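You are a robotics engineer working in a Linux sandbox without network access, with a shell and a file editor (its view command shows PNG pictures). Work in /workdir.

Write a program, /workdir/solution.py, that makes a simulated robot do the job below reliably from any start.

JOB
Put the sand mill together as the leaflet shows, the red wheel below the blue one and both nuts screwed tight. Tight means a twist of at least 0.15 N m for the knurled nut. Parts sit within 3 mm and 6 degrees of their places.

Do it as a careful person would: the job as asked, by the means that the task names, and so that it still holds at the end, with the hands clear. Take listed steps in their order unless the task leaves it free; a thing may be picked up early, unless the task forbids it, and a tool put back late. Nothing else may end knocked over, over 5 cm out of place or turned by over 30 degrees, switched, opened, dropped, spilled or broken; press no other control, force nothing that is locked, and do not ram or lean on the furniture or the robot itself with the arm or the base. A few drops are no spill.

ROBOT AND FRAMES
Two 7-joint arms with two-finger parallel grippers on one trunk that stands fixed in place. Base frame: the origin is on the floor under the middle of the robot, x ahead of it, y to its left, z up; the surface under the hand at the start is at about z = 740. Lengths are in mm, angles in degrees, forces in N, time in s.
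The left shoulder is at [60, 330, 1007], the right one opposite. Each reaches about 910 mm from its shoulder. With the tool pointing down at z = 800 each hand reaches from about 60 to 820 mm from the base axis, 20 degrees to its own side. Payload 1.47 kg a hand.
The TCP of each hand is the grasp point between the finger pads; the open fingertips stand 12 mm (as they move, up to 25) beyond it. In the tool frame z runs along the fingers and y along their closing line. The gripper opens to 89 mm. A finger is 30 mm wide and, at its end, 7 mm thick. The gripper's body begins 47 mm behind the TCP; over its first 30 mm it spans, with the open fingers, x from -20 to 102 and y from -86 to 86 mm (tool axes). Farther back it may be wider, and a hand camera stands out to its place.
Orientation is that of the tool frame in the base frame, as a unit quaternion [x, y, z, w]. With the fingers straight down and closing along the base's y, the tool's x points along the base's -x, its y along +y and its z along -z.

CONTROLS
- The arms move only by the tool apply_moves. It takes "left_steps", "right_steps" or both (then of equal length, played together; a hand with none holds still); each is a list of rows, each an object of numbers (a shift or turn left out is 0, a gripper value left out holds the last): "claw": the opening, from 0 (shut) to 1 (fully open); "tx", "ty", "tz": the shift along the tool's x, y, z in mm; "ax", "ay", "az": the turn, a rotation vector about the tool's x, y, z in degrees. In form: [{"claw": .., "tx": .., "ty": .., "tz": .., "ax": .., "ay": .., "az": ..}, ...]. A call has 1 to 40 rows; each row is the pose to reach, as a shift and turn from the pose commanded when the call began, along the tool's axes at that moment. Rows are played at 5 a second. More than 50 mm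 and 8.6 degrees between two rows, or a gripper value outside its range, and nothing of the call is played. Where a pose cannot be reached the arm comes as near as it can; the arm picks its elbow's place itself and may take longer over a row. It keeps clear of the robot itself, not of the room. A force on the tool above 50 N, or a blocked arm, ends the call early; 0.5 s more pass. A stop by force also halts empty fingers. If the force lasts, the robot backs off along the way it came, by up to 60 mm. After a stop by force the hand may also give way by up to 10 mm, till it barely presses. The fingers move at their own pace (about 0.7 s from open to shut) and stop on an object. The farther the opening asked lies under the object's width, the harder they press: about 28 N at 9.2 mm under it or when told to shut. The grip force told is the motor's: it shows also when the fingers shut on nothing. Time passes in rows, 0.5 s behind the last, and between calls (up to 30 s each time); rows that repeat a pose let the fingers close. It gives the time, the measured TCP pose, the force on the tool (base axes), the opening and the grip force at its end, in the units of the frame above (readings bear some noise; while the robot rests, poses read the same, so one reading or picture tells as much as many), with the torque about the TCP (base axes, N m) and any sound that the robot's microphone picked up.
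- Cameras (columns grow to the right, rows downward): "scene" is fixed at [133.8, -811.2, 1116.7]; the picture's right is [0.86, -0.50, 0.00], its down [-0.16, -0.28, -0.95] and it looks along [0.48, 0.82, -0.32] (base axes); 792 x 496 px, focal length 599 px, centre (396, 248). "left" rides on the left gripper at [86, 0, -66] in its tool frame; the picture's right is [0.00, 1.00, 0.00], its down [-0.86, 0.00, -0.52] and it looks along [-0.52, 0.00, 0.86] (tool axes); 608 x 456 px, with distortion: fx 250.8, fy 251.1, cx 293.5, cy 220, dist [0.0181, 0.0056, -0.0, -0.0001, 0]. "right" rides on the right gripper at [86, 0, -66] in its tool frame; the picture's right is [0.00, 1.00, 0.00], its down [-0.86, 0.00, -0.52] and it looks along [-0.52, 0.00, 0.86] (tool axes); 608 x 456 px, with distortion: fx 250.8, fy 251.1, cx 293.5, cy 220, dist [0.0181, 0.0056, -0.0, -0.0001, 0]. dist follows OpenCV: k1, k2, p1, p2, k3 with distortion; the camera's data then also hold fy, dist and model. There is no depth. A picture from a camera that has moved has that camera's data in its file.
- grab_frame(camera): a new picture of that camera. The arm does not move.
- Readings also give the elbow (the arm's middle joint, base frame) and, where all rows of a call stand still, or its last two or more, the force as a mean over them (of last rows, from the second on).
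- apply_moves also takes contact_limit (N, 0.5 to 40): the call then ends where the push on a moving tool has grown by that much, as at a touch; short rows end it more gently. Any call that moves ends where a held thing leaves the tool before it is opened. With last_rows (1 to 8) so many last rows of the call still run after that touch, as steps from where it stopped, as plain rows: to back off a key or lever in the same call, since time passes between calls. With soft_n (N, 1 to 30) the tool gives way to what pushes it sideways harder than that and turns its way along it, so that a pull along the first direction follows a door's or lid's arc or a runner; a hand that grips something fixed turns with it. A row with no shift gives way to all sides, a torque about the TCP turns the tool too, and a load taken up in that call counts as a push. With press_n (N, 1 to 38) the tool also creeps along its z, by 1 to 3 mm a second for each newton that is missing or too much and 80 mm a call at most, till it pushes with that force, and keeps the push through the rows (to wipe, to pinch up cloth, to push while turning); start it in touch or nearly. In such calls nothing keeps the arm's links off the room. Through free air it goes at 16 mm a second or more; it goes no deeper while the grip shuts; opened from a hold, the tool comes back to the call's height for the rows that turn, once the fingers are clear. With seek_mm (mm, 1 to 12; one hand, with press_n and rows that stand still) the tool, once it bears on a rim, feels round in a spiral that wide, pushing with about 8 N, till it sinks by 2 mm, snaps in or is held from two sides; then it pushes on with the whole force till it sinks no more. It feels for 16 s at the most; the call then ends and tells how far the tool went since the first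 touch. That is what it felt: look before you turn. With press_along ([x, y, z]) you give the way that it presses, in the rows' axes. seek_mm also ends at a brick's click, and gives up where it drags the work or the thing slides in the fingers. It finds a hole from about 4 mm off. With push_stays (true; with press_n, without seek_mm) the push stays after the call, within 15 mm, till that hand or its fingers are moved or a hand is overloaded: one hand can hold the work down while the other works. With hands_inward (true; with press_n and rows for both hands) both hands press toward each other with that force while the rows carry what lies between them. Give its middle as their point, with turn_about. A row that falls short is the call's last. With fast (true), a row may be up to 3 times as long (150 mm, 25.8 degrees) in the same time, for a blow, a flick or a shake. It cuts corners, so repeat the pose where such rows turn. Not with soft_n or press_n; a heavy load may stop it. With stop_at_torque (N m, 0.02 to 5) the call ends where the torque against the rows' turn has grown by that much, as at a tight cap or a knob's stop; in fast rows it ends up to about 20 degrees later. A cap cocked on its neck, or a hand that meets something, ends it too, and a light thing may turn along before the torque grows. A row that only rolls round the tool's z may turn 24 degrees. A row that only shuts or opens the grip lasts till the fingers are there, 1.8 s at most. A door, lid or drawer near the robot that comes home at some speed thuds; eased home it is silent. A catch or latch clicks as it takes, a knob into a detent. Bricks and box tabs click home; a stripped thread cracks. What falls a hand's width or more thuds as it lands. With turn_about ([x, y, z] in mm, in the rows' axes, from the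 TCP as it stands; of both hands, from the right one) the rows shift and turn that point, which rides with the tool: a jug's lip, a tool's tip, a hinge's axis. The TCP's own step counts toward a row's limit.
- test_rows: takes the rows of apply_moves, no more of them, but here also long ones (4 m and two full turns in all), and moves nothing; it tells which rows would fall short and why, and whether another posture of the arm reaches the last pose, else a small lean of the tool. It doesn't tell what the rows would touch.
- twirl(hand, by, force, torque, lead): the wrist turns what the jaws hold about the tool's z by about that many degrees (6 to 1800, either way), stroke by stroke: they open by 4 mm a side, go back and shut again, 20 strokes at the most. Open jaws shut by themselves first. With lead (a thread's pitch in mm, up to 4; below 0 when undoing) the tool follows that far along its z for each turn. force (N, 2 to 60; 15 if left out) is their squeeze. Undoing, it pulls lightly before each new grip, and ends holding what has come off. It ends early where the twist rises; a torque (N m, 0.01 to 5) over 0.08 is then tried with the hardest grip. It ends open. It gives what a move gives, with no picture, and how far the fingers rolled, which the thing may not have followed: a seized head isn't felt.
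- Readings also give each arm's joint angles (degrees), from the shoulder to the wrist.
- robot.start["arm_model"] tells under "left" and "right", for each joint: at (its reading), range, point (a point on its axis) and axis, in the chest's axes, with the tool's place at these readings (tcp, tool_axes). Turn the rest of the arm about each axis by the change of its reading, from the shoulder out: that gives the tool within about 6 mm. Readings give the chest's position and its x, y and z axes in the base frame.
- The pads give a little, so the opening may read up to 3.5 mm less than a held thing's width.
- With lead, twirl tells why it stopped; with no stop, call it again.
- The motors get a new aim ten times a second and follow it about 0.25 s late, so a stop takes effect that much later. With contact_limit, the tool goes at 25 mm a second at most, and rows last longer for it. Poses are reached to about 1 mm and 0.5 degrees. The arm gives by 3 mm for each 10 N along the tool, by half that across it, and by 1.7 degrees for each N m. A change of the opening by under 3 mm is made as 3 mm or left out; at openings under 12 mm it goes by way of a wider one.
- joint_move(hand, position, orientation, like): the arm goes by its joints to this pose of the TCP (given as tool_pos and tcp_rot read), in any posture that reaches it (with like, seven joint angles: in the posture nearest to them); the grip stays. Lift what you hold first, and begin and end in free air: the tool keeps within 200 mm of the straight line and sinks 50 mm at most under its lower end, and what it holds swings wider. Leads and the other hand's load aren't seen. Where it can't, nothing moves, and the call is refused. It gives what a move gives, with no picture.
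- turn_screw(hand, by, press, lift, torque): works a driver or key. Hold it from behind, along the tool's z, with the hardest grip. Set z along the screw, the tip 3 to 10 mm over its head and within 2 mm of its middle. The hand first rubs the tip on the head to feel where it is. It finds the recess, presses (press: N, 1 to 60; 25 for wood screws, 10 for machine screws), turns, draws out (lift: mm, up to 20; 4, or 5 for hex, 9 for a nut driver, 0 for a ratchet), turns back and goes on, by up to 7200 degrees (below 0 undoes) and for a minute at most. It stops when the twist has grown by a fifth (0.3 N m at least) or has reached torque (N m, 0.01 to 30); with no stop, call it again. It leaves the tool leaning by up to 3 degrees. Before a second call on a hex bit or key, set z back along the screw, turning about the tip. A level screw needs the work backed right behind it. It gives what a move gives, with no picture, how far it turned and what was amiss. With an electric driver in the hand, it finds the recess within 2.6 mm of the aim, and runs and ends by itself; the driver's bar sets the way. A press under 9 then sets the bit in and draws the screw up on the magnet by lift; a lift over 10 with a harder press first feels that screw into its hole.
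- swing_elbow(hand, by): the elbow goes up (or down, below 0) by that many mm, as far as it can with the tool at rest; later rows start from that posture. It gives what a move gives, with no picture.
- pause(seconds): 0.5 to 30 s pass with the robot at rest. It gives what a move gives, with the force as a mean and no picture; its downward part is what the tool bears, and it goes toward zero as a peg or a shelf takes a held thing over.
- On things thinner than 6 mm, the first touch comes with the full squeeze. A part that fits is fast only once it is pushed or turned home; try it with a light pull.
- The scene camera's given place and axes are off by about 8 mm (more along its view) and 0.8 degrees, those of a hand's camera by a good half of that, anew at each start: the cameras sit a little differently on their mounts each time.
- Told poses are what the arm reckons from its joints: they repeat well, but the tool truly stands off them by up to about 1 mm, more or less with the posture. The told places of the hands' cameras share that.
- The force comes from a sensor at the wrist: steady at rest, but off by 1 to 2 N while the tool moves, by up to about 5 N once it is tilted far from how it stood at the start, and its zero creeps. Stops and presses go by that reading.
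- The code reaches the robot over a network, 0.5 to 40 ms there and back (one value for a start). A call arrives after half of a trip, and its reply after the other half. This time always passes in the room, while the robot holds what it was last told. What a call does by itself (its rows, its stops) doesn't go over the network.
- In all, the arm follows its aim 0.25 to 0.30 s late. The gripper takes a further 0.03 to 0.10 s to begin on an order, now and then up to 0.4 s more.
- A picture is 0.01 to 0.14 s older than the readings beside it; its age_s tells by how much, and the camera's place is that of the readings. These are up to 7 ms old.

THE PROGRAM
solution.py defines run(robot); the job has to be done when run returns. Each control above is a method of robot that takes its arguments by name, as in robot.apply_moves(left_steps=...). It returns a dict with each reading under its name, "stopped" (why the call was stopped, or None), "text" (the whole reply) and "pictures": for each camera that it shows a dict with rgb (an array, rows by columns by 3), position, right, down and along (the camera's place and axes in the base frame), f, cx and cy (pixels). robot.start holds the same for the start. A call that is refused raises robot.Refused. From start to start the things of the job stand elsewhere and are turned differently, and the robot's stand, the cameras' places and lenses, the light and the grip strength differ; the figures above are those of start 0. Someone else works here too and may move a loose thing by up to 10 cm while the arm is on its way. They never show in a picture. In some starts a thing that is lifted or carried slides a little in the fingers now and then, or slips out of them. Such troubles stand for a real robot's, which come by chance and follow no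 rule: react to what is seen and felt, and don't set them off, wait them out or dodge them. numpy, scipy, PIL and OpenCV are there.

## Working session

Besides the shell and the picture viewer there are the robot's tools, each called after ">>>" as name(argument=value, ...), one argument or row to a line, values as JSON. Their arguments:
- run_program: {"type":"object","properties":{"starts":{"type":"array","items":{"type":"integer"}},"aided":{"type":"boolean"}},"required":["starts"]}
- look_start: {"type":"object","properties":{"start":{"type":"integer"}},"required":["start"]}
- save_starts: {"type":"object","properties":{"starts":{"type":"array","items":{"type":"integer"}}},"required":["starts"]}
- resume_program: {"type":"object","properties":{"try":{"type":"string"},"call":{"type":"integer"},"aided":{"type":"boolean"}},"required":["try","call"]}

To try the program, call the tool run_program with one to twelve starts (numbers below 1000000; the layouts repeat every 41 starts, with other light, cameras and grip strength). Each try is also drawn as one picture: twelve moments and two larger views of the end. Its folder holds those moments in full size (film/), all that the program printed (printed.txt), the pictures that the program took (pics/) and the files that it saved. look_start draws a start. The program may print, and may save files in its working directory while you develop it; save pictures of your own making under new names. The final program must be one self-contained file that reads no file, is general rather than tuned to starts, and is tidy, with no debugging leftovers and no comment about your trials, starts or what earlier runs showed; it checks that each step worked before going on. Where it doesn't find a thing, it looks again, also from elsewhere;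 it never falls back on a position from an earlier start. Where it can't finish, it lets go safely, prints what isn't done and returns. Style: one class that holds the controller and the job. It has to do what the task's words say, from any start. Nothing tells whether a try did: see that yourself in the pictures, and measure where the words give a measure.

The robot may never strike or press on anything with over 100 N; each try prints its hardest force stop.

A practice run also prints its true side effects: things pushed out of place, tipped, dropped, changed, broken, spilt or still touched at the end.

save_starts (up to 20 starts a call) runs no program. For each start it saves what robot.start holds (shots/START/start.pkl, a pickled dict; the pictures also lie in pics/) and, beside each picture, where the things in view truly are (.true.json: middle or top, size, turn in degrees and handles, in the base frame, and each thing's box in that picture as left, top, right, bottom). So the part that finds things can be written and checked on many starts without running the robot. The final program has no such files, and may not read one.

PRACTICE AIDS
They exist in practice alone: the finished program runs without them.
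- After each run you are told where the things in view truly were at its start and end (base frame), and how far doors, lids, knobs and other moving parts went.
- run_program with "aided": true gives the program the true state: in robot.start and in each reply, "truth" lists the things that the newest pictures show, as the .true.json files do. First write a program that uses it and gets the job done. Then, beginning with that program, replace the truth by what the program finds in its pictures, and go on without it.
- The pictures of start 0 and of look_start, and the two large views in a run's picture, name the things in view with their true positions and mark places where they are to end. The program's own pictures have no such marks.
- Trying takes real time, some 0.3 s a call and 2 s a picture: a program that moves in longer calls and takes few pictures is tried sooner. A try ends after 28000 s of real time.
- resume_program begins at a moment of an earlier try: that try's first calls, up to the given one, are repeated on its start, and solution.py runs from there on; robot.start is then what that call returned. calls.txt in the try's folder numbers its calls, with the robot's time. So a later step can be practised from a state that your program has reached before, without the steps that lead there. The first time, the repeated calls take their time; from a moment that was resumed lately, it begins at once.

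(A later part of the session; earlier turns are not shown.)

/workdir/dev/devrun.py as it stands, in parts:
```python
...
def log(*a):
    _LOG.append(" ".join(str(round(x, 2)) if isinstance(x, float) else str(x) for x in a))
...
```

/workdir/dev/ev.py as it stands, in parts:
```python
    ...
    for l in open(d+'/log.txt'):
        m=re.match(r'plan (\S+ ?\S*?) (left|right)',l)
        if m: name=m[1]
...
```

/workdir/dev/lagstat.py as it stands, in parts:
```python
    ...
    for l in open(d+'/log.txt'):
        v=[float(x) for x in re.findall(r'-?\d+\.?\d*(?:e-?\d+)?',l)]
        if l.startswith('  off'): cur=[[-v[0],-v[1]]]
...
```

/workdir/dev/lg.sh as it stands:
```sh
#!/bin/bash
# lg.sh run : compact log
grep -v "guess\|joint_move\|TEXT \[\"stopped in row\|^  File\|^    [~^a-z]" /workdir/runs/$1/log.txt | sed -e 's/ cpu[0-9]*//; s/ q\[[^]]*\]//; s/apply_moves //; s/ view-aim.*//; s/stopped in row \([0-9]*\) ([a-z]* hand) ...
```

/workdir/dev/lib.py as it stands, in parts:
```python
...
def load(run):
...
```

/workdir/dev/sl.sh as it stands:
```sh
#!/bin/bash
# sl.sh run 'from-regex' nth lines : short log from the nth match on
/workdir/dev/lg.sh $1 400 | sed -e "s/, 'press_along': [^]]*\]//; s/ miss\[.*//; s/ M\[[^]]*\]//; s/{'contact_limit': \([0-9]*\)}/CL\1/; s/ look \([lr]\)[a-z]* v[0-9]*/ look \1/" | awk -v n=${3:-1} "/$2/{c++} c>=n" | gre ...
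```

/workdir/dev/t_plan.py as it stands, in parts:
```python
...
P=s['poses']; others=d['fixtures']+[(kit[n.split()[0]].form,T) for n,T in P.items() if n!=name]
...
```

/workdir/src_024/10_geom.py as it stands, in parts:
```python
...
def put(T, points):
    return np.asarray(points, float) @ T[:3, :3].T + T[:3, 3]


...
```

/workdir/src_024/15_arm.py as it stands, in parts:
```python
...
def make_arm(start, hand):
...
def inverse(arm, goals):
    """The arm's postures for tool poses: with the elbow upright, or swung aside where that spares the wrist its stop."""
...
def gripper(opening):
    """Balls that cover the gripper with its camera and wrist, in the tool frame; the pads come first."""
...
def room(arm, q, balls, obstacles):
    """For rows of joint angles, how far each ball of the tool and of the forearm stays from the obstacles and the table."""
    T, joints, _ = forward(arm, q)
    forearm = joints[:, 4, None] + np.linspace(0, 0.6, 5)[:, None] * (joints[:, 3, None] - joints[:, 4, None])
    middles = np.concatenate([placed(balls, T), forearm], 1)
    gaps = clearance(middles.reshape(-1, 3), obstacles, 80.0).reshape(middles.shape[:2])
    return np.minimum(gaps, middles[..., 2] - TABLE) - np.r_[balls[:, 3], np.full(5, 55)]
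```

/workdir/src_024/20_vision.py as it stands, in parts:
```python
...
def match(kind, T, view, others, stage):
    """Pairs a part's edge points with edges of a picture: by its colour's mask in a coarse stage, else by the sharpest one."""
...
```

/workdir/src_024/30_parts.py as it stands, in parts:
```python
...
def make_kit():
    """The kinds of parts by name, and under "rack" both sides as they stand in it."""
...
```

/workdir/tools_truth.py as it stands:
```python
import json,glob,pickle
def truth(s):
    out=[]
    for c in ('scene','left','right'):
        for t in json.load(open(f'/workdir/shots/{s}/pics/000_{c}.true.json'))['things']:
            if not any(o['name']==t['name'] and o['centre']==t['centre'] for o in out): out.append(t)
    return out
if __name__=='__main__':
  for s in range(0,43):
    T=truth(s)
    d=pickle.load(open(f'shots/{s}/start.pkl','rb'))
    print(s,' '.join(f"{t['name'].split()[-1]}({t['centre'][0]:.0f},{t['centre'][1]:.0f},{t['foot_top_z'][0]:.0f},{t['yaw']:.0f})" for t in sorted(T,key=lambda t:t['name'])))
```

View /workdir/runs/024_start8/film.png

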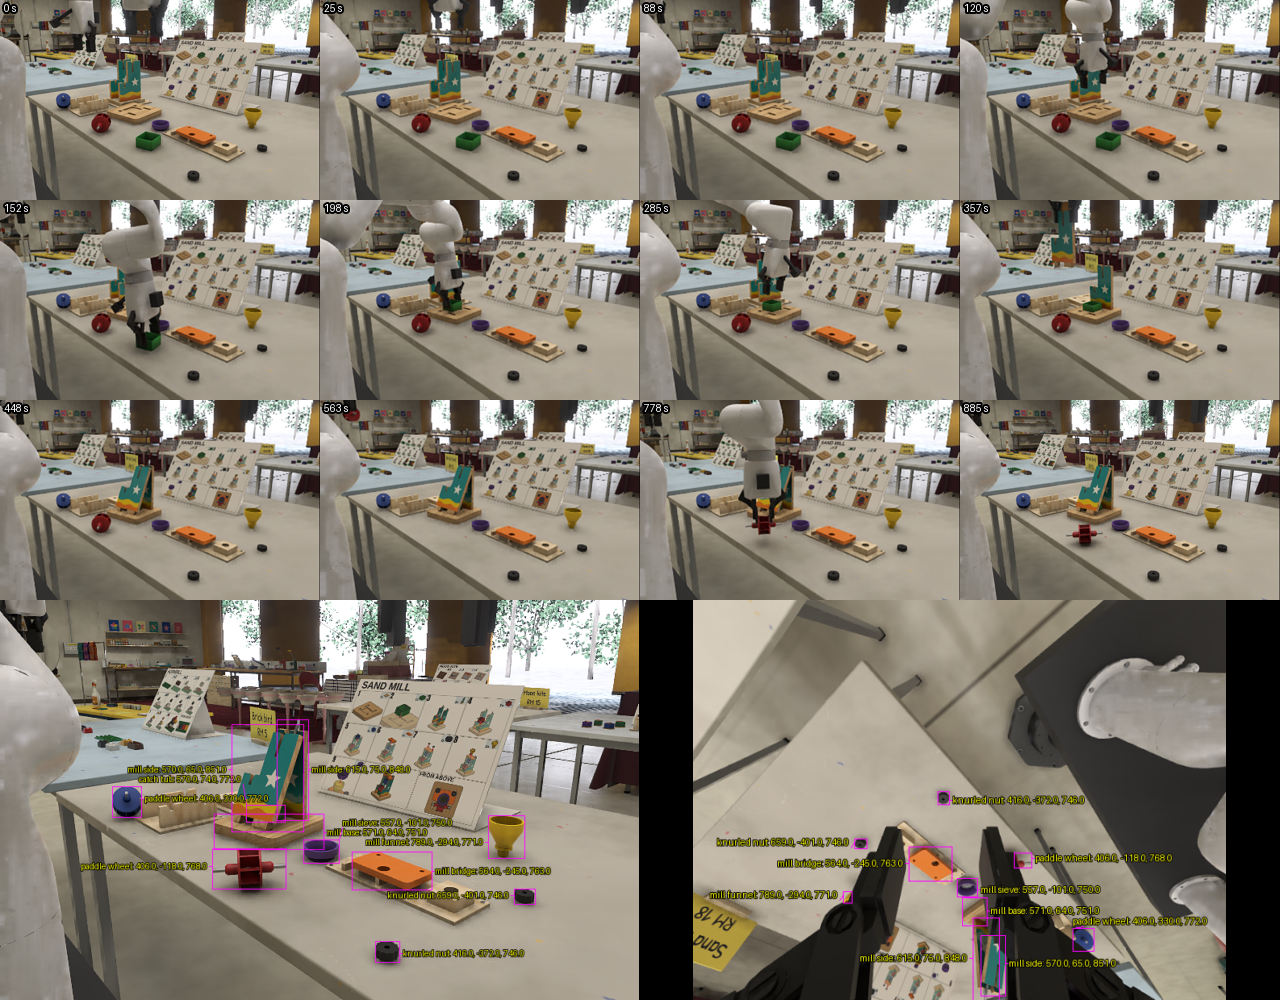

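```bash
cd /workdir; grep "^adjust" runs/024_start8/log.txt | cut -c1-170; grep "^adjust" runs/021_start8/log.txt | cut -c1-170; W=170 dev/sl.sh 024_start8 'plan tub' 3 150 | grep -v "look [lr]$\|^review" | head -120
```

```text
adjust left [ 0.41 -2.75 11.59 -0.38  0.51 -0.17] [] 0.93
adjust right [ 2.63 -1.6   2.76 -0.07  0.83 -0.22] [] 0.94
adjust left [ 0.04 -1.97 11.15  0.16  0.68 -0.25] [array([ 571.9 ,   65.26,  762.  ,    0.  ,    0.  , -168.59])] 0.94
adjust right [ 3.02 -1.44  2.75  0.02  0.66 -0.17] [array([ 571.82,   64.74,  762.  ,    0.  ,    0.  , -168.65])] 0.93
adjust left [ 0.03 -1.97 11.13  0.16  0.68 -0.24] [array([ 571.89,   65.31,  762.  ,    0.  ,    0.  , -168.6 ])] 0.91
adjust right [ 2.98 -1.43  2.76  0.02  0.67 -0.19] [array([ 571.73,   64.78,  762.  ,    0.  ,    0.  , -168.64])] 0.88
adjust right [ 3.01 -1.42  2.77 -0.01  0.67 -0.16] [array([ 572.03,   64.87,  762.  ,    0.  ,    0.  , -168.69])] 0.93
adjust left [ 0.11 -1.89 11.18  0.17  0.65 -0.22] [array([ 571.67,   65.29,  762.  ,    0.  ,    0.  , -168.62])] 0.94
adjust left [-5.19  4.16 -1.66 -0.23 -0.12  0.17] [575.6   42.59 762.    -0.    -0.    45.23] 0.31
adjust right [ 3.58  0.4   2.77  0.12  0.61 -0.21] [ 572.6    65.12  762.      0.     -0.   -168.54] 0.93
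adjust left [-4.13 -0.8  -1.12 -0.1  -0.23  0.18] [575.85  56.7  762.     0.     0.   128.67] 0.31
adjust right [ 3.51 -0.69  2.89  0.04  0.65 -0.2 ] [ 572.16   65.15  762.     -0.     -0.   -168.57] 0.94
adjust left [-1.09 -2.55 -1.43  0.02 -0.08  0.15] [567.67  66.14 762.     0.    -0.   153.79] 0.34
adjust right [0.77 0.71 1.16 0.15 0.05 0.1 ] [ 570.45   57.81  762.      0.      0.   -104.19] 0.31
adjust left [ 3.07 -4.78  4.79  0.    0.18 -0.26] [ 565.46   63.25  762.      0.     -0.   -157.63] 0.36
adjust right [ 3.73 -0.74  3.11  0.05  0.61 -0.17] [ 572.39   64.89  762.      0.     -0.   -168.66] 0.95
adjust left [ 0.38 -1.46 11.18  0.23  0.64 -0.2 ] [ 571.89   65.34  762.      0.     -0.   -168.6 ] 0.9
adjust right [ 3.58 -0.65  2.85  0.05  0.63 -0.17] [ 572.35   65.02  762.      0.     -0.   -168.65] 0.9
adjust right [ 2.87 -1.37  2.87 -0.03  0.72 -0.24] [ 571.87   64.88  762.      0.     -0.   -168.6 ] 0.94
adjust left [-0.03 -1.46 11.19  0.24  0.68 -0.14] [ 571.74   65.39  762.      0.     -0.   -168.66] 0.92
plan tub left 5.61 [ 567.84 76.01 795.97 -134.71 109.3 11.63] [569.1 75.23 791.21 -17.27 169.17 1.51] True
 #141 274.4s l n2 pos[300.1, 500.0, 1090.2] F[-0.3, 0.0, 0.2] w62.7/0.0
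 follow 0.79 0.8 [-0.53 0.36 0.02]
 sight [-0.53 0.35 0.02] [-0.01 -0.05 -0.14] 0.79
 #146 285.5s l n1 pos[569.6, 67.7, 850.0] F[-0.2, -0.3, 0.6] w62.7/0.2
 #147 289.9s l n19 CL6 pos[567.1, 76.9, 795.5] F[-0.2, -0.3, 0.6] w62.7/0.0
 #148 291.1s l n2 pos[567.1, 76.7, 795.7] F[-0.2, -0.5, 1.1] w54.1/27.8
 #149 292.3s l n3 pos[566.7, 76.6, 825.5] F[-0.4, -0.4, 0.2] w54.1/27.8
 follow 0.64 0.64 [-0.04 0.26 0.22]
 grip [-0.03 -0.02 -0.12 -0.04 -0.42 0.03] 0.64
plan tub left 5.32 [567.33 76.33 825.99 108.87 133.88 -9.02] [569.09 75.25 791.08 -17.35 169.58 1.39] True
 follow 0.66 0.65 [ 0.07 0.17 -0.04]
 grip [ 0.05 0.1 -0.01 -0.03 -0.08 0.02] 0.66
 mill [ 0.54 -0.28 0.01 -0. 0.01 0.04] 0.99
 off [ -0.93 0.02 -18.22] [-0.19 0.23 -0.14]
 #153 297.4s l n7 CL6 pos[568.9, 75.1, 802.4] F[-0.3, -0.1, -0.2] w54.1/27.9
 follow 0.68 0.54 [-0.18 -0.17 1.61]
 grip [ 0.3 -0.12 -0.08 -0.01 0.11 0.01] 0.68
 mill [0.07 0.12 0.09 0. 0.01 0. ] 0.91
 off [-0.1 0.27 0.65] [-0.18 0.11 -0.2 ]
 #155 298.6s l n2 CL6 pos[568.8, 75.4, 799.6] F[-0.3, -0.1, -0.2] w54.1/28.4
 #156 300.5s l n5 CL6 pos[569.6, 75.2, 790.8] F[-0.1, 0.1, 0.3] w54.1/27.4 STOP5 touch
 short [ 0.8 -0.17 -0.25]
 #157 301.6s l n2 pos[568.7, 75.6, 790.8] F[-0.1, -0.2, 0.0] w62.7/0.0
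 #158 302.8s l n3 pos[562.5, 74.8, 825.4] F[0.2, 0.0, 0.1] w62.7/0.1
 mill [-0.15 0.13 -0.06 -0.02 0.01 -0.09] 0.91
 follow 0.82 0.5 [ 3.33 0.59 -0.31]
 placed tub [ 0.03 -0.16 -0.02] 0.06 0.82
plan side 1 left 5.22 [ 663.07 194.97 905.67 127.22 -127.28 0.09] [ 615.51 53.14 905.68 18.2 -179.08 0. ] True
 #160 304.3s l n2 pos[562.7, 74.8, 825.3] F[0.1, -0.2, 0.2] w73.9/0.0
 follow 0.93 0.93 [-0.19 0.33 -0.04]
 sight [-0.19 0.33 -0.04] [ 0.16 -0.08 0.05] 0.93
 #164 308.2s l n1 pos[662.9, 195.1, 976.7] F[-0.1, -0.2, 0.2] w73.9/0.2
 #165 313.6s l n24 CL6 pos[662.7, 194.8, 905.9] F[-0.1, -0.4, 0.0] w73.9/0.0
 #166 314.8s l n2 pos[662.6, 194.8, 906.0] F[-0.3, -0.3, 0.1] w64.7/28.4
 #167 316.2s l n4 pos[662.5, 195.0, 946.1] F[-0.2, -0.1, -1.0] w64.7/27.9
 follow 0.95 0.95 [ 0. -0.1 -0.13]
 grip [ 0.11 -0.01 0.14 -0.01 -0.02 -0.11] 0.95
plan side 1 left 4.61 [ 662.68 194.92 945.66 -127.21 127.17 -0. ] [ 615.62 53.18 905.82 18.04 -179.07 0.01] True
 follow 0.94 0.94 [ 0.05 0. -0.02]
 grip [ 0.02 0.02 0.01 0.01 -0.04 -0.06] 0.94
 mill [-0.06 0.08 -0.06 -0.01 -0. 0.1 ] 0.97
 off [ 0.94 -0.02 -17.47] [-0.07 0.21 0.04]
 #173 322.4s l n6 CL6 pos[615.7, 52.8, 927.2] F[-0.2, -0.2, -1.0] w64.7/27.8
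 follow 0.95 0.95 [ 0.07 0.01 -0. ]
 grip [-0.01 -0. 0. 0. -0.03 -0.04] 0.95
 mill [ 0.12 -0.14 -0.13 -0.01 0. -0.01] 0.99
 off [-0.12 0.48 0.63] [-0.06 0.26 -0.01]
 #175 323.6s l n2 CL6 pos[615.0, 53.5, 925.2] F[-0.2, -0.1, -1.0] w64.7/27.9
 #176 324.3s l n1 CL6 pos[616.0, 52.8, 923.5] F[-0.2, -0.2, -1.1] w64.7/27.7
 #177 325.1s l n1 CL6 pos[616.0, 52.9, 925.5] F[-0.2, 0.0, -0.9] w64.7/27.8
 #178 325.9s l n1 CL6 pos[616.0, 54.4, 923.0] F[-0.1, 0.0, -1.0] w64.7/28.2
 #179 326.7s l n1 CL6 pos[615.0, 53.5, 924.8] F[0.0, -0.2, -0.7] w64.7/27.6
 #180 327.5s l n1 CL6 pos[616.0, 53.0, 923.4] F[-0.2, -0.2, -1.0] w64.7/28.0
 #181 329.0s l n8 CL6 pos[615.9, 53.3, 918.7] F[0.0, -0.1, -1.2] w64.7/27.6 STOP5 touch
 short [ 0.32 0.02 12.87]
 #182 337.4s l n39 {'press_n': 6} pos[616.9, 53.8, 905.5] F[0.0, 0.8, 4.8] w64.7/27.7
 short [ 1.32 0.52 -0.33]
 #183 339.0s l n2 pos[616.8, 53.8, 905.5] F[-0.1, -0.2, 0.1] w74.2/0.0
 #184 340.8s l n6 pos[615.7, 52.9, 973.0] F[-0.3, -0.3, -0.1] w74.2/0.0
 #185 341.6s l n1 pos[616.5, 53.7, 976.3] F[0.0, -0.3, -0.2] w74.2/0.1
 mill [-0.33 0.14 -0.14 0.02 0.01 0.09] 0.95
 follow 0.89 0.89 [ 0.11 0.11 -0.02]
 placed side 1 [-0.05 0.13 -0.02] 0.12 0.89
plan side 2 left 5.22 [ 662.67 264.92 905.65 127.12 -127.4 0.14] [ 534.58 36.3 905.68 18.49 -179.05 0. ] True
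 #187 342.9s l n2 pos[616.6, 53.6, 976.2] F[0.0, -0.2, 0.1] w74.2/0.0
 follow 0.96 0.96 [0.28 0.17 0. ]
 sight [0.28 0.17 0. ] [ 0.12 -0.06 0.01] 0.96
 #191 346.7s l n1 pos[662.8, 265.1, 976.9] F[-0.3, -0.1, 0.3] w74.2/0.1
 #192 352.1s l n24 CL6 pos[662.7, 264.6, 905.8] F[0.0, 0.0, 0.5] w74.2/0.0
 #193 353.7s l n2 pos[662.7, 264.6, 905.9] F[-0.1, 0.0, 0.7] w64.7/27.8
 #194 355.1s l n4 pos[662.4, 264.9, 945.7] F[-0.1, -0.2, -1.0] w64.7/28.0
 follow 0.97 0.97 [ 0.16 0.53 -0.06]
 grip [-0.08 0.01 0.04 0.07 -0.19 -0.06] 0.97
plan side 2 left 4.61 [ 662.81 264.79 945.67 -127.08 127.34 -0.07] [ 534.5 36.27 905.72 18.38 -178.87 -0.07] True
 follow 0.51 0.64 [ 1.9 0.68 -12.46]
 grip [ 0.59 -0.06 12.54 -0.12 -1.07 -0.11] 0.64
 mill [-0.14 -0.25 0.07 0.01 0. 0.03] 0.92
plan side 2 left 4.57 [ 534.5 36.27 945.72 18.38 -178.87 -0.07] [ 535.44 36.78 918.24 18.15 -177.84 0.29] True
 follow 0.63 0.64 [-0.14 0.09 -0.1 ]
 grip [ 0.01 -0.03 -0.01 -0.03 0.05 0.01] 0.63
 mill [-0.02 0.15 0.04 0.01 0. 0.01] 0.84
 off [ -0.1 0.46 -17.77] [-0.03 -0.19 -0.14]
 #201 362.3s l n7 CL6 pos[535.7, 36.4, 939.8] F[0.1, -0.2, -0.9] w64.7/27.7
 follow 0.66 0.65 [ 0.26 0.16 -0.06]
 grip [ 0.04 0.01 -0.01 -0.01 -0.1 -0.03] 0.66
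 mill [ 0.13 -0.03 -0.07 0.01 0.01 -0.08] 0.95
 off [-0.34 0.31 0.42] [-0.07 -0.08 -0.25]
 #203 363.6s l n2 CL6 pos[535.4, 36.8, 937.8] F[0.1, -0.2, -0.6] w64.7/27.6
 #204 365.6s l n8 CL6 pos[535.9, 36.9, 926.9] F[0.5, -0.1, 0.6] w64.7/28.2 STOP7 touch
 short [0.54 0.19 8.68]
 #205 373.9s l n39 {'press_n': 6} pos[536.2, 36.9, 926.7] F[0.2, 0.6, 5.1] w64.7/27.9
 short [0.84 0.19 8.48]
 #206 375.5s l n2 pos[536.1, 36.9, 926.8] F[0.1, -0.1, 0.5] w74.2/0.1
 #207 377.3s l n6 pos[536.3, 37.6, 994.3] F[0.0, 0.0, 0.3] w74.2/0.0
 #208 378.1s l n1 pos[538.0, 37.4, 998.2] F[0.0, -0.1, 0.5] w74.2/0.0
 mill [ 0. 0.36 0. -0. 0. -0.06] 0.42
 mill [-0.22 -0. 0.26 0.01 0. -0.09] 0.45
SETBACK the mill isn't where it was
 #219 396.4s pause l n0 {'seconds': 0.5} pos[492.5, 57.4, 950.8] F[0.0, 0.3, 0.2] w74.2/0.0 
 mill [-0.17 0.31 0.04 0. 0. -0.17] 0.49
 mill [ 0.01 0.09 -0. -0. 0.01 0.13] 0.47
 mill [-0.17 0.22 0.06 -0. 0. -0.18] 0.46
 mill [-0.03 0.12 0.06 -0. 0. -0.11] 0.46
plan red wheel left 6.74 [ 401.51 7.69 802.45 -168.5 63.3 0.16] [563.66 100.31 858.51 108.52 133.43 -9.49] True
 #264 487.6s l n2 pos[300.3, 499.9, 1089.9] F[-0.1, -0.1, 0.2] w41.2/0.0
 follow 0.85 0.85 [-0.27 0.22 0. ]
 sight [-0.27 0.22 0. ] [ 0. -0. 0.01] 0.85
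 #269 495.7s l n1 pos[401.2, 8.2, 857.7] F[-0.2, 0.0, 0.5] w41.2/0.1
 #270 500.1s l n19 CL6 pos[401.1, 8.0, 802.7] F[-0.2, -0.2, 0.3] w41.2/0.1
```

```bash
cd /workdir/dev; S=450 C=3 python ov.py 024_start8 61:tub 66:tub 69:tub:110 71:tub:110 100:tub:110 154:tub:110; grep -A3 "#65 \|#74 \|#107 " ../runs/024_start8/log.txt | cut -c1-420
```

```text
  #65 154.7s cpu31 apply_moves r n3  pos[444.5, -178.3, 804.1] q[13, 7, 12, 139, -19, 37, -69] F[-0.1, 0.1, 0.0] M[0.0, -0.02, 0.0] w54.1/0.7  miss[-0.51 -0.13 -0.05][0.03 0.02 0.23]
  #66 look right v23 view-aim [-0.51 -0.13 -0.05] [-0.   -0.    0.18]
   follow 0.68 0.68 [ 0.28 -0.72 -0.27]
  grip [-0.4  -0.02  0.08 -0.01 -0.01  0.  ] 0.68
--
  #74 171.0s cpu32 apply_moves r n39 {'press_n': 6, 'press_along': [0.17397287261650368, 0.0015520791560368202, 0.9847492222103329]} pos[570.6, 76.0, 795.8] q[40, 51, 2, 69, -11, 66, -55] F[-1.7, -1.9, 4.9] M[0.14, 0.19, 0.06] w54.1/27.1  miss[ 0.2 -0.4 -0.2][0.4  0.13 0.07]
  short [0.91 0.15 4.36]
  #75 171.8s cpu32 apply_moves r n1  pos[569.1, 75.7, 804.2] q[40, 50, 2, 68, -11, 66, -55] F[0.1, -0.2, -0.8] M[0.04, 0.0, -0.01] w54.1/27.8  miss[-1.5  -0.3  -3.14][-0.16 -0.03 -0.16]
  #76 look right v26 view-aim [0. 0. 0.] [-0.04 -0.05  0.02]
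--
  #107 220.1s cpu33 apply_moves r n5 {'contact_limit': 6} pos[567.4, 75.2, 788.6] q[40, 51, 3, 70, -12, 64, -54] F[-0.1, -0.6, 2.2] M[0.05, 0.13, -0.02] w54.1/28.3  miss[-0.2   0.    1.06][ 0.07  0.07 -0.17]
  short [ 0.08  0.3  -2.94]
  #108 221.3s cpu33 apply_moves r n2  pos[567.2, 75.2, 787.1] q[40, 51, 3, 70, -12, 64, -54] F[0.2, -0.3, -0.1] M[0.06, 0.02, -0.02] w63.4/0.1  miss[-0.4   0.   -0.44][-0.15 -0.18 -0.06]
  #109 222.5s cpu33 apply_moves r n3  pos[565.8, 80.9, 822.1] q[40, 49, 3, 68, -12, 68, -54] F[0.1, -0.1, 0.3] M[0.04, 0.01, -0.02] w63.4/0.1  miss[-0.5  -0.21  0.09][-0.14 -0.18  0.01]
```

View /workdir/v/a.png

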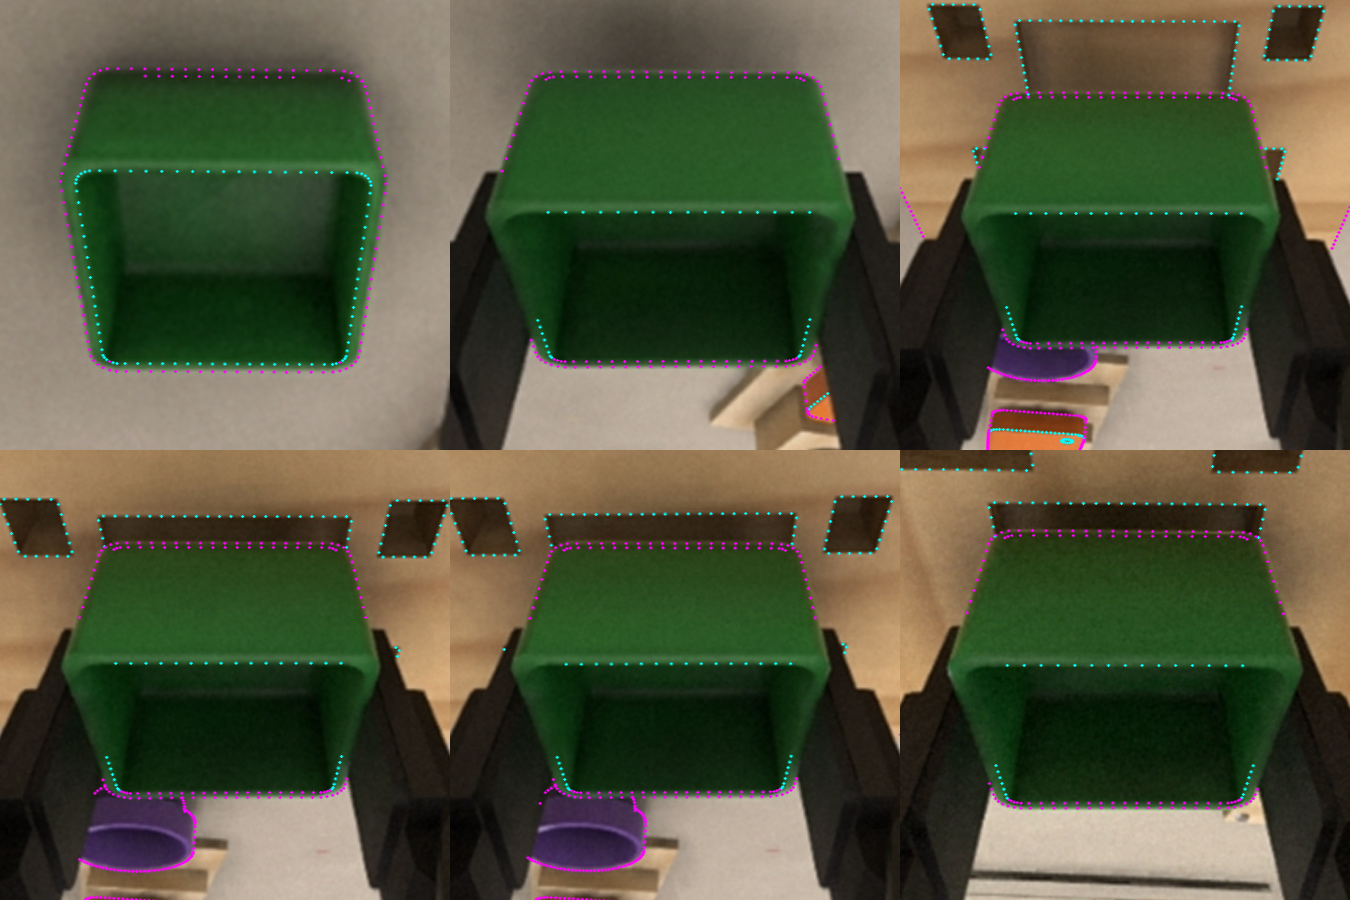

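```bash
cd /workdir; cat > dev/ins.py <<'E'
"""ins.py runprefixes : per part, the sequence of 'short' values (z) of each mounting"""
import sys,glob,re,collections
S=collections.defaultdict(list)
for p in sys.argv[1:]:
  for d in sorted(glob.glob(f'/workdir/runs/{p}_*')):
    name=None;seq=[];last=''
    for l in list(open(d+'/log.txt'))+['plan end left']:
        m=re.match(r'plan (\S+ ?\S*?) (left|right)',l)
        if m:
            if seq: S[name.split()[0]].append((d.split('/')[-1].replace('_start','/'),seq)); seq=[]
            name=m[1]
        if l.startswith('  short'):
            z=float(re.findall(r'-?\d+\.?\d*',l)[2]); seq.append(('s' if 'press_n' in last else '')+f'{z:.1f}')
        if l.startswith('  #'): last=l
for n,L in S.items():
    one=[s for r,s in L if len(s)==1]; two=[s for r,s in L if len(s)==2]
    print(n,len(L),'at once',len(one),sorted(float(s[0]) for s in one)[::max(1,len(one)//8)],'| spiral',len(two),' '.join('>'.join(s) for s in two))
    for r,s in L:
        if len(s)>2: print('     ',r,' '.join(s))
E
python dev/ins.py 022 023 024
```

```text
tub 35 at once 15 [-0.7, -0.6, -0.6, -0.6, -0.6, -0.5, -0.2, -0.2, -0.2, -0.1, -0.0, 0.0, 0.1, 0.1, 0.3] | spiral 3 4.1>s-0.6 4.2>s-0.5 3.8>s-0.3
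      022/13 3.6 s3.9 3.9 s3.6 4.1 s3.7 4.3 s-0.8
      023/5 4.7 s4.7 4.5 s4.6 4.5 s4.4 4.4 s4.4 4.5 s4.4 4.6 s4.7
      023/5 3.1 s3.1 3.2 s3.5 4.9 s3.1 3.0 s3.3 4.5 s4.7 4.8 s4.9
      023/5 4.7 s4.7 4.4 s4.6 4.6 s4.6 5.0 s4.7
      023/5 4.7 s4.9 4.8 s4.5 5.2 s4.8 4.6 s4.5 4.9 s4.7 5.1 s5.1
      023/5 5.0 s4.8 5.1 s4.9 5.6 s5.3 5.6 s5.2 5.4 s5.3 5.1 s5.2
      023/5 5.3 s5.1 5.0 s5.0 5.1 s5.2 4.8 s4.9 4.8 s4.8 4.9 s4.8
      023/5 4.1 s4.0 4.2 s4.3 4.1 s4.3 4.2 s4.5 4.3 s4.2 4.5 s4.5
      023/8 2.6 s2.5 4.3 s3.9 2.7 s2.7 2.6 s2.6 2.7 s2.6 2.7 s2.7
      023/8 2.8 s2.8 4.3 s4.2 4.2 s4.0 4.1 s2.4 4.1 s2.8 3.1 s2.7
      023/8 5.4 s5.6 5.3 s5.2 5.4 s5.3 5.2 s5.2 5.1 s5.2 5.4 s5.2
      023/8 5.1 s5.3 5.1 s5.1 5.2 s5.1 5.2 s5.5 5.2 s5.1 5.0 s5.1
      023/8 4.7 s4.4 4.5 s4.4 4.3 s4.5 4.3 s4.4 4.4 s4.4 4.6 s4.6
      023/8 5.8 s6.0 5.7 s5.6 5.8 s5.6 5.8 s5.6 5.8 s5.8 6.0 s6.0
      024/10 4.3 s4.2 4.0 s4.3 4.5 s4.5 4.2 s4.2 -0.7
      024/7 4.8 s4.7 5.1 s4.9 5.0 s4.8 5.2 s0.0
      024/8 4.6 s4.4 4.8 s4.4 4.5 s4.4 4.8 s4.4 -2.9
side 40 at once 35 [-1.0, -0.3, -0.2, -0.1, -0.0, 0.1, 0.2, 0.3, 0.4] | spiral 4 5.3>s5.2 2.8>s2.8 12.9>s-0.3 8.7>s8.5
      024/16 15.4 s15.5 15.8 s15.7 15.8 s15.6 15.9 s15.6 0.9
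red 15 at once 15 [-0.4, -0.3, -0.3, -0.3, -0.2, -0.2, -0.2, -0.2, -0.2, -0.1, -0.1, 0.1, 0.2, 0.4, 0.5] | spiral 0 
blue 16 at once 16 [-0.6, -0.4, -0.3, -0.3, -0.3, -0.1, 0.0, 0.1] | spiral 0 
bridge 13 at once 13 [-0.4, -0.3, -0.2, -0.2, -0.1, 0.1, 0.1, 0.2, 0.2, 0.3, 0.4, 0.5, 1.0] | spiral 0 
nut 26 at once 22 [-1.1, -0.6, -0.6, -0.3, -0.3, -0.3, -0.1, -0.1, -0.0, 0.3, 0.5] | spiral 3 3.2>s-1.4 4.5>s-0.2 2.5>s-0.6
      024/12 3.2 s3.4 3.6 s3.4 3.2 s3.3 -1.6
funnel 13 at once 13 [-0.1, -0.1, -0.0, 0.1, 0.2, 0.2, 0.2, 0.2, 0.3, 0.4, 0.4, 0.6, 1.1] | spiral 0 
sieve 13 at once 11 [-0.5, -0.4, -0.4, -0.2, -0.2, -0.1, -0.0, -0.0, 0.0, 0.2, 0.3] | spiral 2 5.8>s-0.5 3.6>s3.4
```

```bash
cd /workdir; W=150 dev/sl.sh 024_start11 'SETBACK' 1 60 | grep -v "look [lr]$" | head -30; cat dev/t_plan.py; cat dev/t_drag.py
```

```text
SETBACK the bridge has slipped out of the fingers
 #165 259.9s pause l n0 {'seconds': 0.5} pos[472.9, -110.8, 1040.9] F[0.8, -0.5, 0.4] w47.2/0.1 
 mill [ 0.01 0.23 -0.24 0.02 0.01 0.07] 0.91
review tub 0 0.0 0.0
review side 1 4 0.91 0.59
review side 2 4 0.9 0.74
review red wheel 4 0.85 0.85
review blue wheel 4 0.79 0.79
review bridge 4 0.26 0.0
review nut 1 4 0.96 0.96
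review nut 2 4 0.82 0.82
review funnel 4 0.87 0.87
review sieve 4 0.97 0.87
found bridge [ 418.91 -104.91 740. 0. 0. -83.51] 0.88
SETBACK no hand can bring the bridge to its seat
 #187 304.3s pause l n0 {'seconds': 0.5} pos[300.0, 499.8, 1089.8] F[0.2, -0.3, 0.3] w47.2/0.0 
 mill [ 0.07 -0.25 -0.33 0.03 0.01 -0.01] 0.91
review tub 0 0.0 0.0
review side 1 4 0.9 0.57
review side 2 4 0.9 0.7
review red wheel 4 0.85 0.85
review blue wheel 4 0.81 0.81
review bridge 4 0.89 0.89
review nut 1 4 0.94 0.94
review nut 2 4 0.82 0.82
review funnel 4 0.86 0.86
review sieve 4 0.96 0.88
SETBACK no hand can bring the bridge to its seat
 #210 351.1s pause l n0 {'seconds': 0.5} pos[300.1, 500.0, 1090.1] F[0.7, -0.1, 0.4] w47.2/0.0 
 mill [ 0.11 0.17 -0.06 0.04 0.01 -0. ] 0.88
from lib import *
kit=make_kit(); d=load(sys.argv[1]); name=sys.argv[2].replace('_',' '); s=d['snap'][int(sys.argv[3]) if len(sys.argv)>3 else max(d['snap'])]; kind=kit[name.split()[0]]
P=s['poses']; others=d['fixtures']+[(kit[n.split()[0]].form,T) for n,T in P.items() if n!=name]
for h in HANDS:
    arm=make_arm(d['start'],h)
    for T,seated in ((P[name],False),(P['base']@STEPS[name][0],True)):
        print(h,seated,effort(arm,kind,T,kind.holds,others,seated)[0])
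        if len(kind.twins)==1:
            q,st=inverse(arm,T@np.array([x.tool for x in kind.holds])); print('    q7',q[:,6].round(),st.round(1),room(arm,q,gripper(26),others).min(1).round())
print(arm.limits)
from lib import *
from tools_truth import truth
kit=make_kit(); FX=make_fixtures()
def world(s):
    TR=truth(s); b=[t for t in TR if 'base' in t['name']][0]; B=pose((*b['centre'][:2],762),(0,0,b['yaw']))
    S=min((t['centre'] for t in TR if t['name']=='mill side'),key=lambda c:c[1]); R=pose((S[0],S[1],762))
    P={'base':B,'side 1':R@RACK_SLOTS[0],'side 2':R@RACK_SLOTS[1]}; w=['red wheel','blue wheel']; n=['nut 1','nut 2']
    for t in TR:
        k=t['name'].split()[-1]
        if k in('base','side','leaflet'): continue
        name=w.pop(0) if k=='wheel' else n.pop(0) if k=='nut' else k; kind=kit[name.split()[0]]
        T=rot_z(t['yaw'])@(kind.rests[1] if k=='funnel' and t['tilt']>30 else kind.rests[0]); P[name]=shifted(T,np.array(t['centre'])-middle_of(kind,T)); P[name][2,3]+=max(0,740-put(P[name],kind.form.edges[:,:3])[:,2].min())
    fx=[(f,R) for f in FX]+[(shape(solid([[(-4, 0), (200, 0), (200, 270), (152, 270)]], (-215,215), rot_x(90))),pose((S[0]+165,0,740)))]
    st=pickle.load(open(f'/workdir/shots/{s}/start.pkl','rb')); arms={h:make_arm(st,h) for h in HANDS}
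    ground=cv2.convexHull(np.vstack([put(T,f.cloud)[:,:2] for f,T in fx+[(kit[n.split()[0]].form,T) for n,T in P.items()]]).astype(np.float32))
    return P,fx,arms,ground
if __name__=='__main__':
  for s in range(41):
    P,fx,arms,ground=world(s); B=P['base']; t0=time.time(); st=strain_at(arms,kit,B[None])[0]
    if st>0.3:
        loose={n:(kit[n.split()[0]].form,T) for n,T in P.items() if n!='base'}
        sh=workplace(arms,kit,B,ground,fx,list(loose.values()))
        if sh is None: print(s,'NONE'); continue
        way=[n for n,t in loose.items() if clearance(lane(kit['base'],B,sh),[t]).min()<6]
        h=plan(arms,kit['base'],B,None,[shifted(B,sh)],fx+[t for n,t in loose.items() if n not in way],None,0)
        print(s,round(st,2),sh,int(norm(sh)),way,h and (h.hand,round(h.effort,1),int(angle_between(h.hold.tool[:3,2],-UP))),round(time.time()-t0,1))
```

```bash
cd /workdir/dev; python t_plan.py 024_start11 bridge; python t_plan.py 024_start7 red_wheel; python - <<'E'
from lib import *
kit=make_kit(); d=load('024_start11'); s=d['snap'][max(d['snap'])]; P=s['poses']; k=kit['bridge']; T=P['bridge']
O=d['fixtures']+[(kit[n.split()[0]].form,T) for n,T in P.items() if n!='bridge']
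arm=make_arm(d['start'],'right')
tools=T@np.array([h.tool for h in k.holds]); q,st=inverse(arm,tools)
for w in (58,67):
    g=room(arm,q,gripper(w),O); print(g.min(1).round(1),g.argmin(1))
for f,R in d['fixtures']: print(R[:3,3], put(R,f.edges[:,:3]).min(0), put(R,f.edges[:,:3]).max(0))
E
S=700 python ov.py 024_start11 184:bridge:90
```

```text
left False [inf inf inf inf inf inf inf inf inf inf inf inf inf inf inf inf inf inf inf inf inf inf inf inf inf inf inf inf]
    q7 [ 147.  -33.  136.  -44.  153.  -27.  112.  -68.  156.  -24.   73. -107.  157.  -23.  147.  -33.  136.  -44.  153.  -27.  113.  -67.  156.  -24.   74. -106.  157.  -23.] [0.  0.  0.  0.  0.1 0.  0.2 0.2 0.2 0.  0.4 0.4 0.3 0.  0.  0.  0.  0.  0.1 0.  0.2 0.2 0.2 0.  0.4 0.4 0.3 0. ] [-7. -7. -6. -6. -6. -6. -5. -5. -5. -5. -5. -5. -5. -5. -2. -2. -1. -1. -1. -1. -1. -0. -1. -1.  0.  0.  0.  0.]
left True [0.51 0.51 0.55 0.55 0.56 0.55 0.76 0.76 0.77 0.76 1.25 1.25 1.37 1.37 1.4  1.4  1.43 1.43 1.44 1.43 1.62 1.62 1.63 1.62 2.11 2.11 2.23 2.23]
    q7 [116. -64. 108. -72. 123. -57.  98. -82. 127. -53.  85. -95. 130. -50. 116. -64. 108. -72. 123. -57.  98. -82. 127. -53.  85. -95. 130. -50.] [0. 0. 0. 0. 0. 0. 0. 0. 0. 0. 0. 0. 0. 0. 0. 0. 0. 0. 0. 0. 0. 0. 0. 0. 0. 0. 0. 0.] [11. 11. 12. 12. 12. 12. 13. 13. 13. 13. 14. 14. 14. 14. 15. 15. 17. 17. 17. 17. 17. 17. 17. 17. 15. 15. 15. 15.]
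right False [inf inf inf inf inf inf inf inf inf inf inf inf inf inf inf inf inf inf inf inf inf inf inf inf inf inf inf inf]
    q7 [ -65.  115.  -49.  131.  -88.   92.  -39.  141. -112.   68.  -31.  149. -133.   47.  -65.  115.  -49.  131.  -87.   93.  -39.  141. -111.   69.  -32.  148. -132.   48.] [0. 0. 0. 0. 0. 0. 0. 0. 0. 0. 0. 0. 0. 0. 0. 0. 0. 0. 0. 0. 0. 0. 0. 0. 0. 0. 0. 0.] [-7. -7. -6. -6. -6. -6. -5. -5. -5. -5. -5. -5. -5. -5. -2. -2. -1. -1. -1. -1. -1. -1. -1. -1.  0.  0.  0.  0.]
right True [0.68 0.68  inf  inf 0.55 0.55  inf  inf 0.76 0.76  inf  inf 1.25 1.25 1.62 1.62  inf  inf 1.43 1.43  inf  inf 1.62 1.62  inf  inf 2.11 2.11]
    q7 [-52. 128. -49. 131. -58. 122. -50. 130. -66. 114. -50. 130. -80. 100. -52. 128. -49. 131. -57. 123. -50. 130. -66. 114. -51. 129. -80. 100.] [0.  0.  0.5 0.5 0.  0.  inf inf 0.  0.  inf inf 0.  0.  0.  0.  0.6 0.6 0.  0.  inf inf 0.  0.  inf inf 0.  0. ] [11. 11. 12. 12. 12. 12.  2.  2. 13. 13. -8. -8. 14. 14. 15. 15. 17. 17. 17. 17.  3.  3. 17. 17. -8. -8. 15. 15.]
[[-175. -116. -175.   -3. -175.  -95. -175.]
 [ 175.  118.  175.  181.  175.  178.  175.]]
left False [1.43  inf  inf  inf  inf  inf  inf  inf  inf]
left True [inf inf inf inf inf inf inf inf inf]
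right False [1.27  inf  inf  inf  inf  inf  inf  inf  inf]
right True [inf inf inf inf inf inf inf inf inf]
[[-175. -116. -175.   -3. -175.  -95. -175.]
 [ 175.  118.  175.  181.  175.  178.  175.]]
[-2.9 -2.9 -2.5 -2.8 -2.8 -2.8 -2.8 -2.8 -2.5 -2.5 -2.5 -2.8 -2.  -2.2 -2.8 -2.8 -2.5 -2.8 -2.5 -2.8 -2.8 -2.8 -2.  -2.  -2.4 -2.6 -1.  -1.2] [15 12 18  9 17 13 18  9 17 14 21  6 17 14 15 12 18  9 15 13 18  9 16 13 21  6 16 13]
[-7.  -7.2 -7.  -7.  -7.  -7.2 -6.5 -6.5 -6.5 -6.5 -6.2 -6.2 -5.5 -5.5 -7.  -7.2 -5.  -5.  -7.  -7.  -3.8 -3.8 -5.8 -5.8 -4.2 -4.2 -3.8 -3.8] [16 13 18  9 16 13 18  9 16 13 21  6 16 13 15 12 18  9 15 12 21  6 15 12 24  3 15 12]
[591.09 244.4  762.  ] [516.88 205.93 740.  ] [676.69 354.8  761.5 ]
[591.09 244.4  762.  ] [331.   228.95 740.  ] [491.66 349.82 785.  ]
[591.09 244.4  762.  ] [ 475.97 -325.42  740.  ] [557.2  -99.98 762.  ]
[724.    54.44 740.  ] [ 700.88 -182.96  740.  ] [ 942.48  274.71 1010.  ]
```

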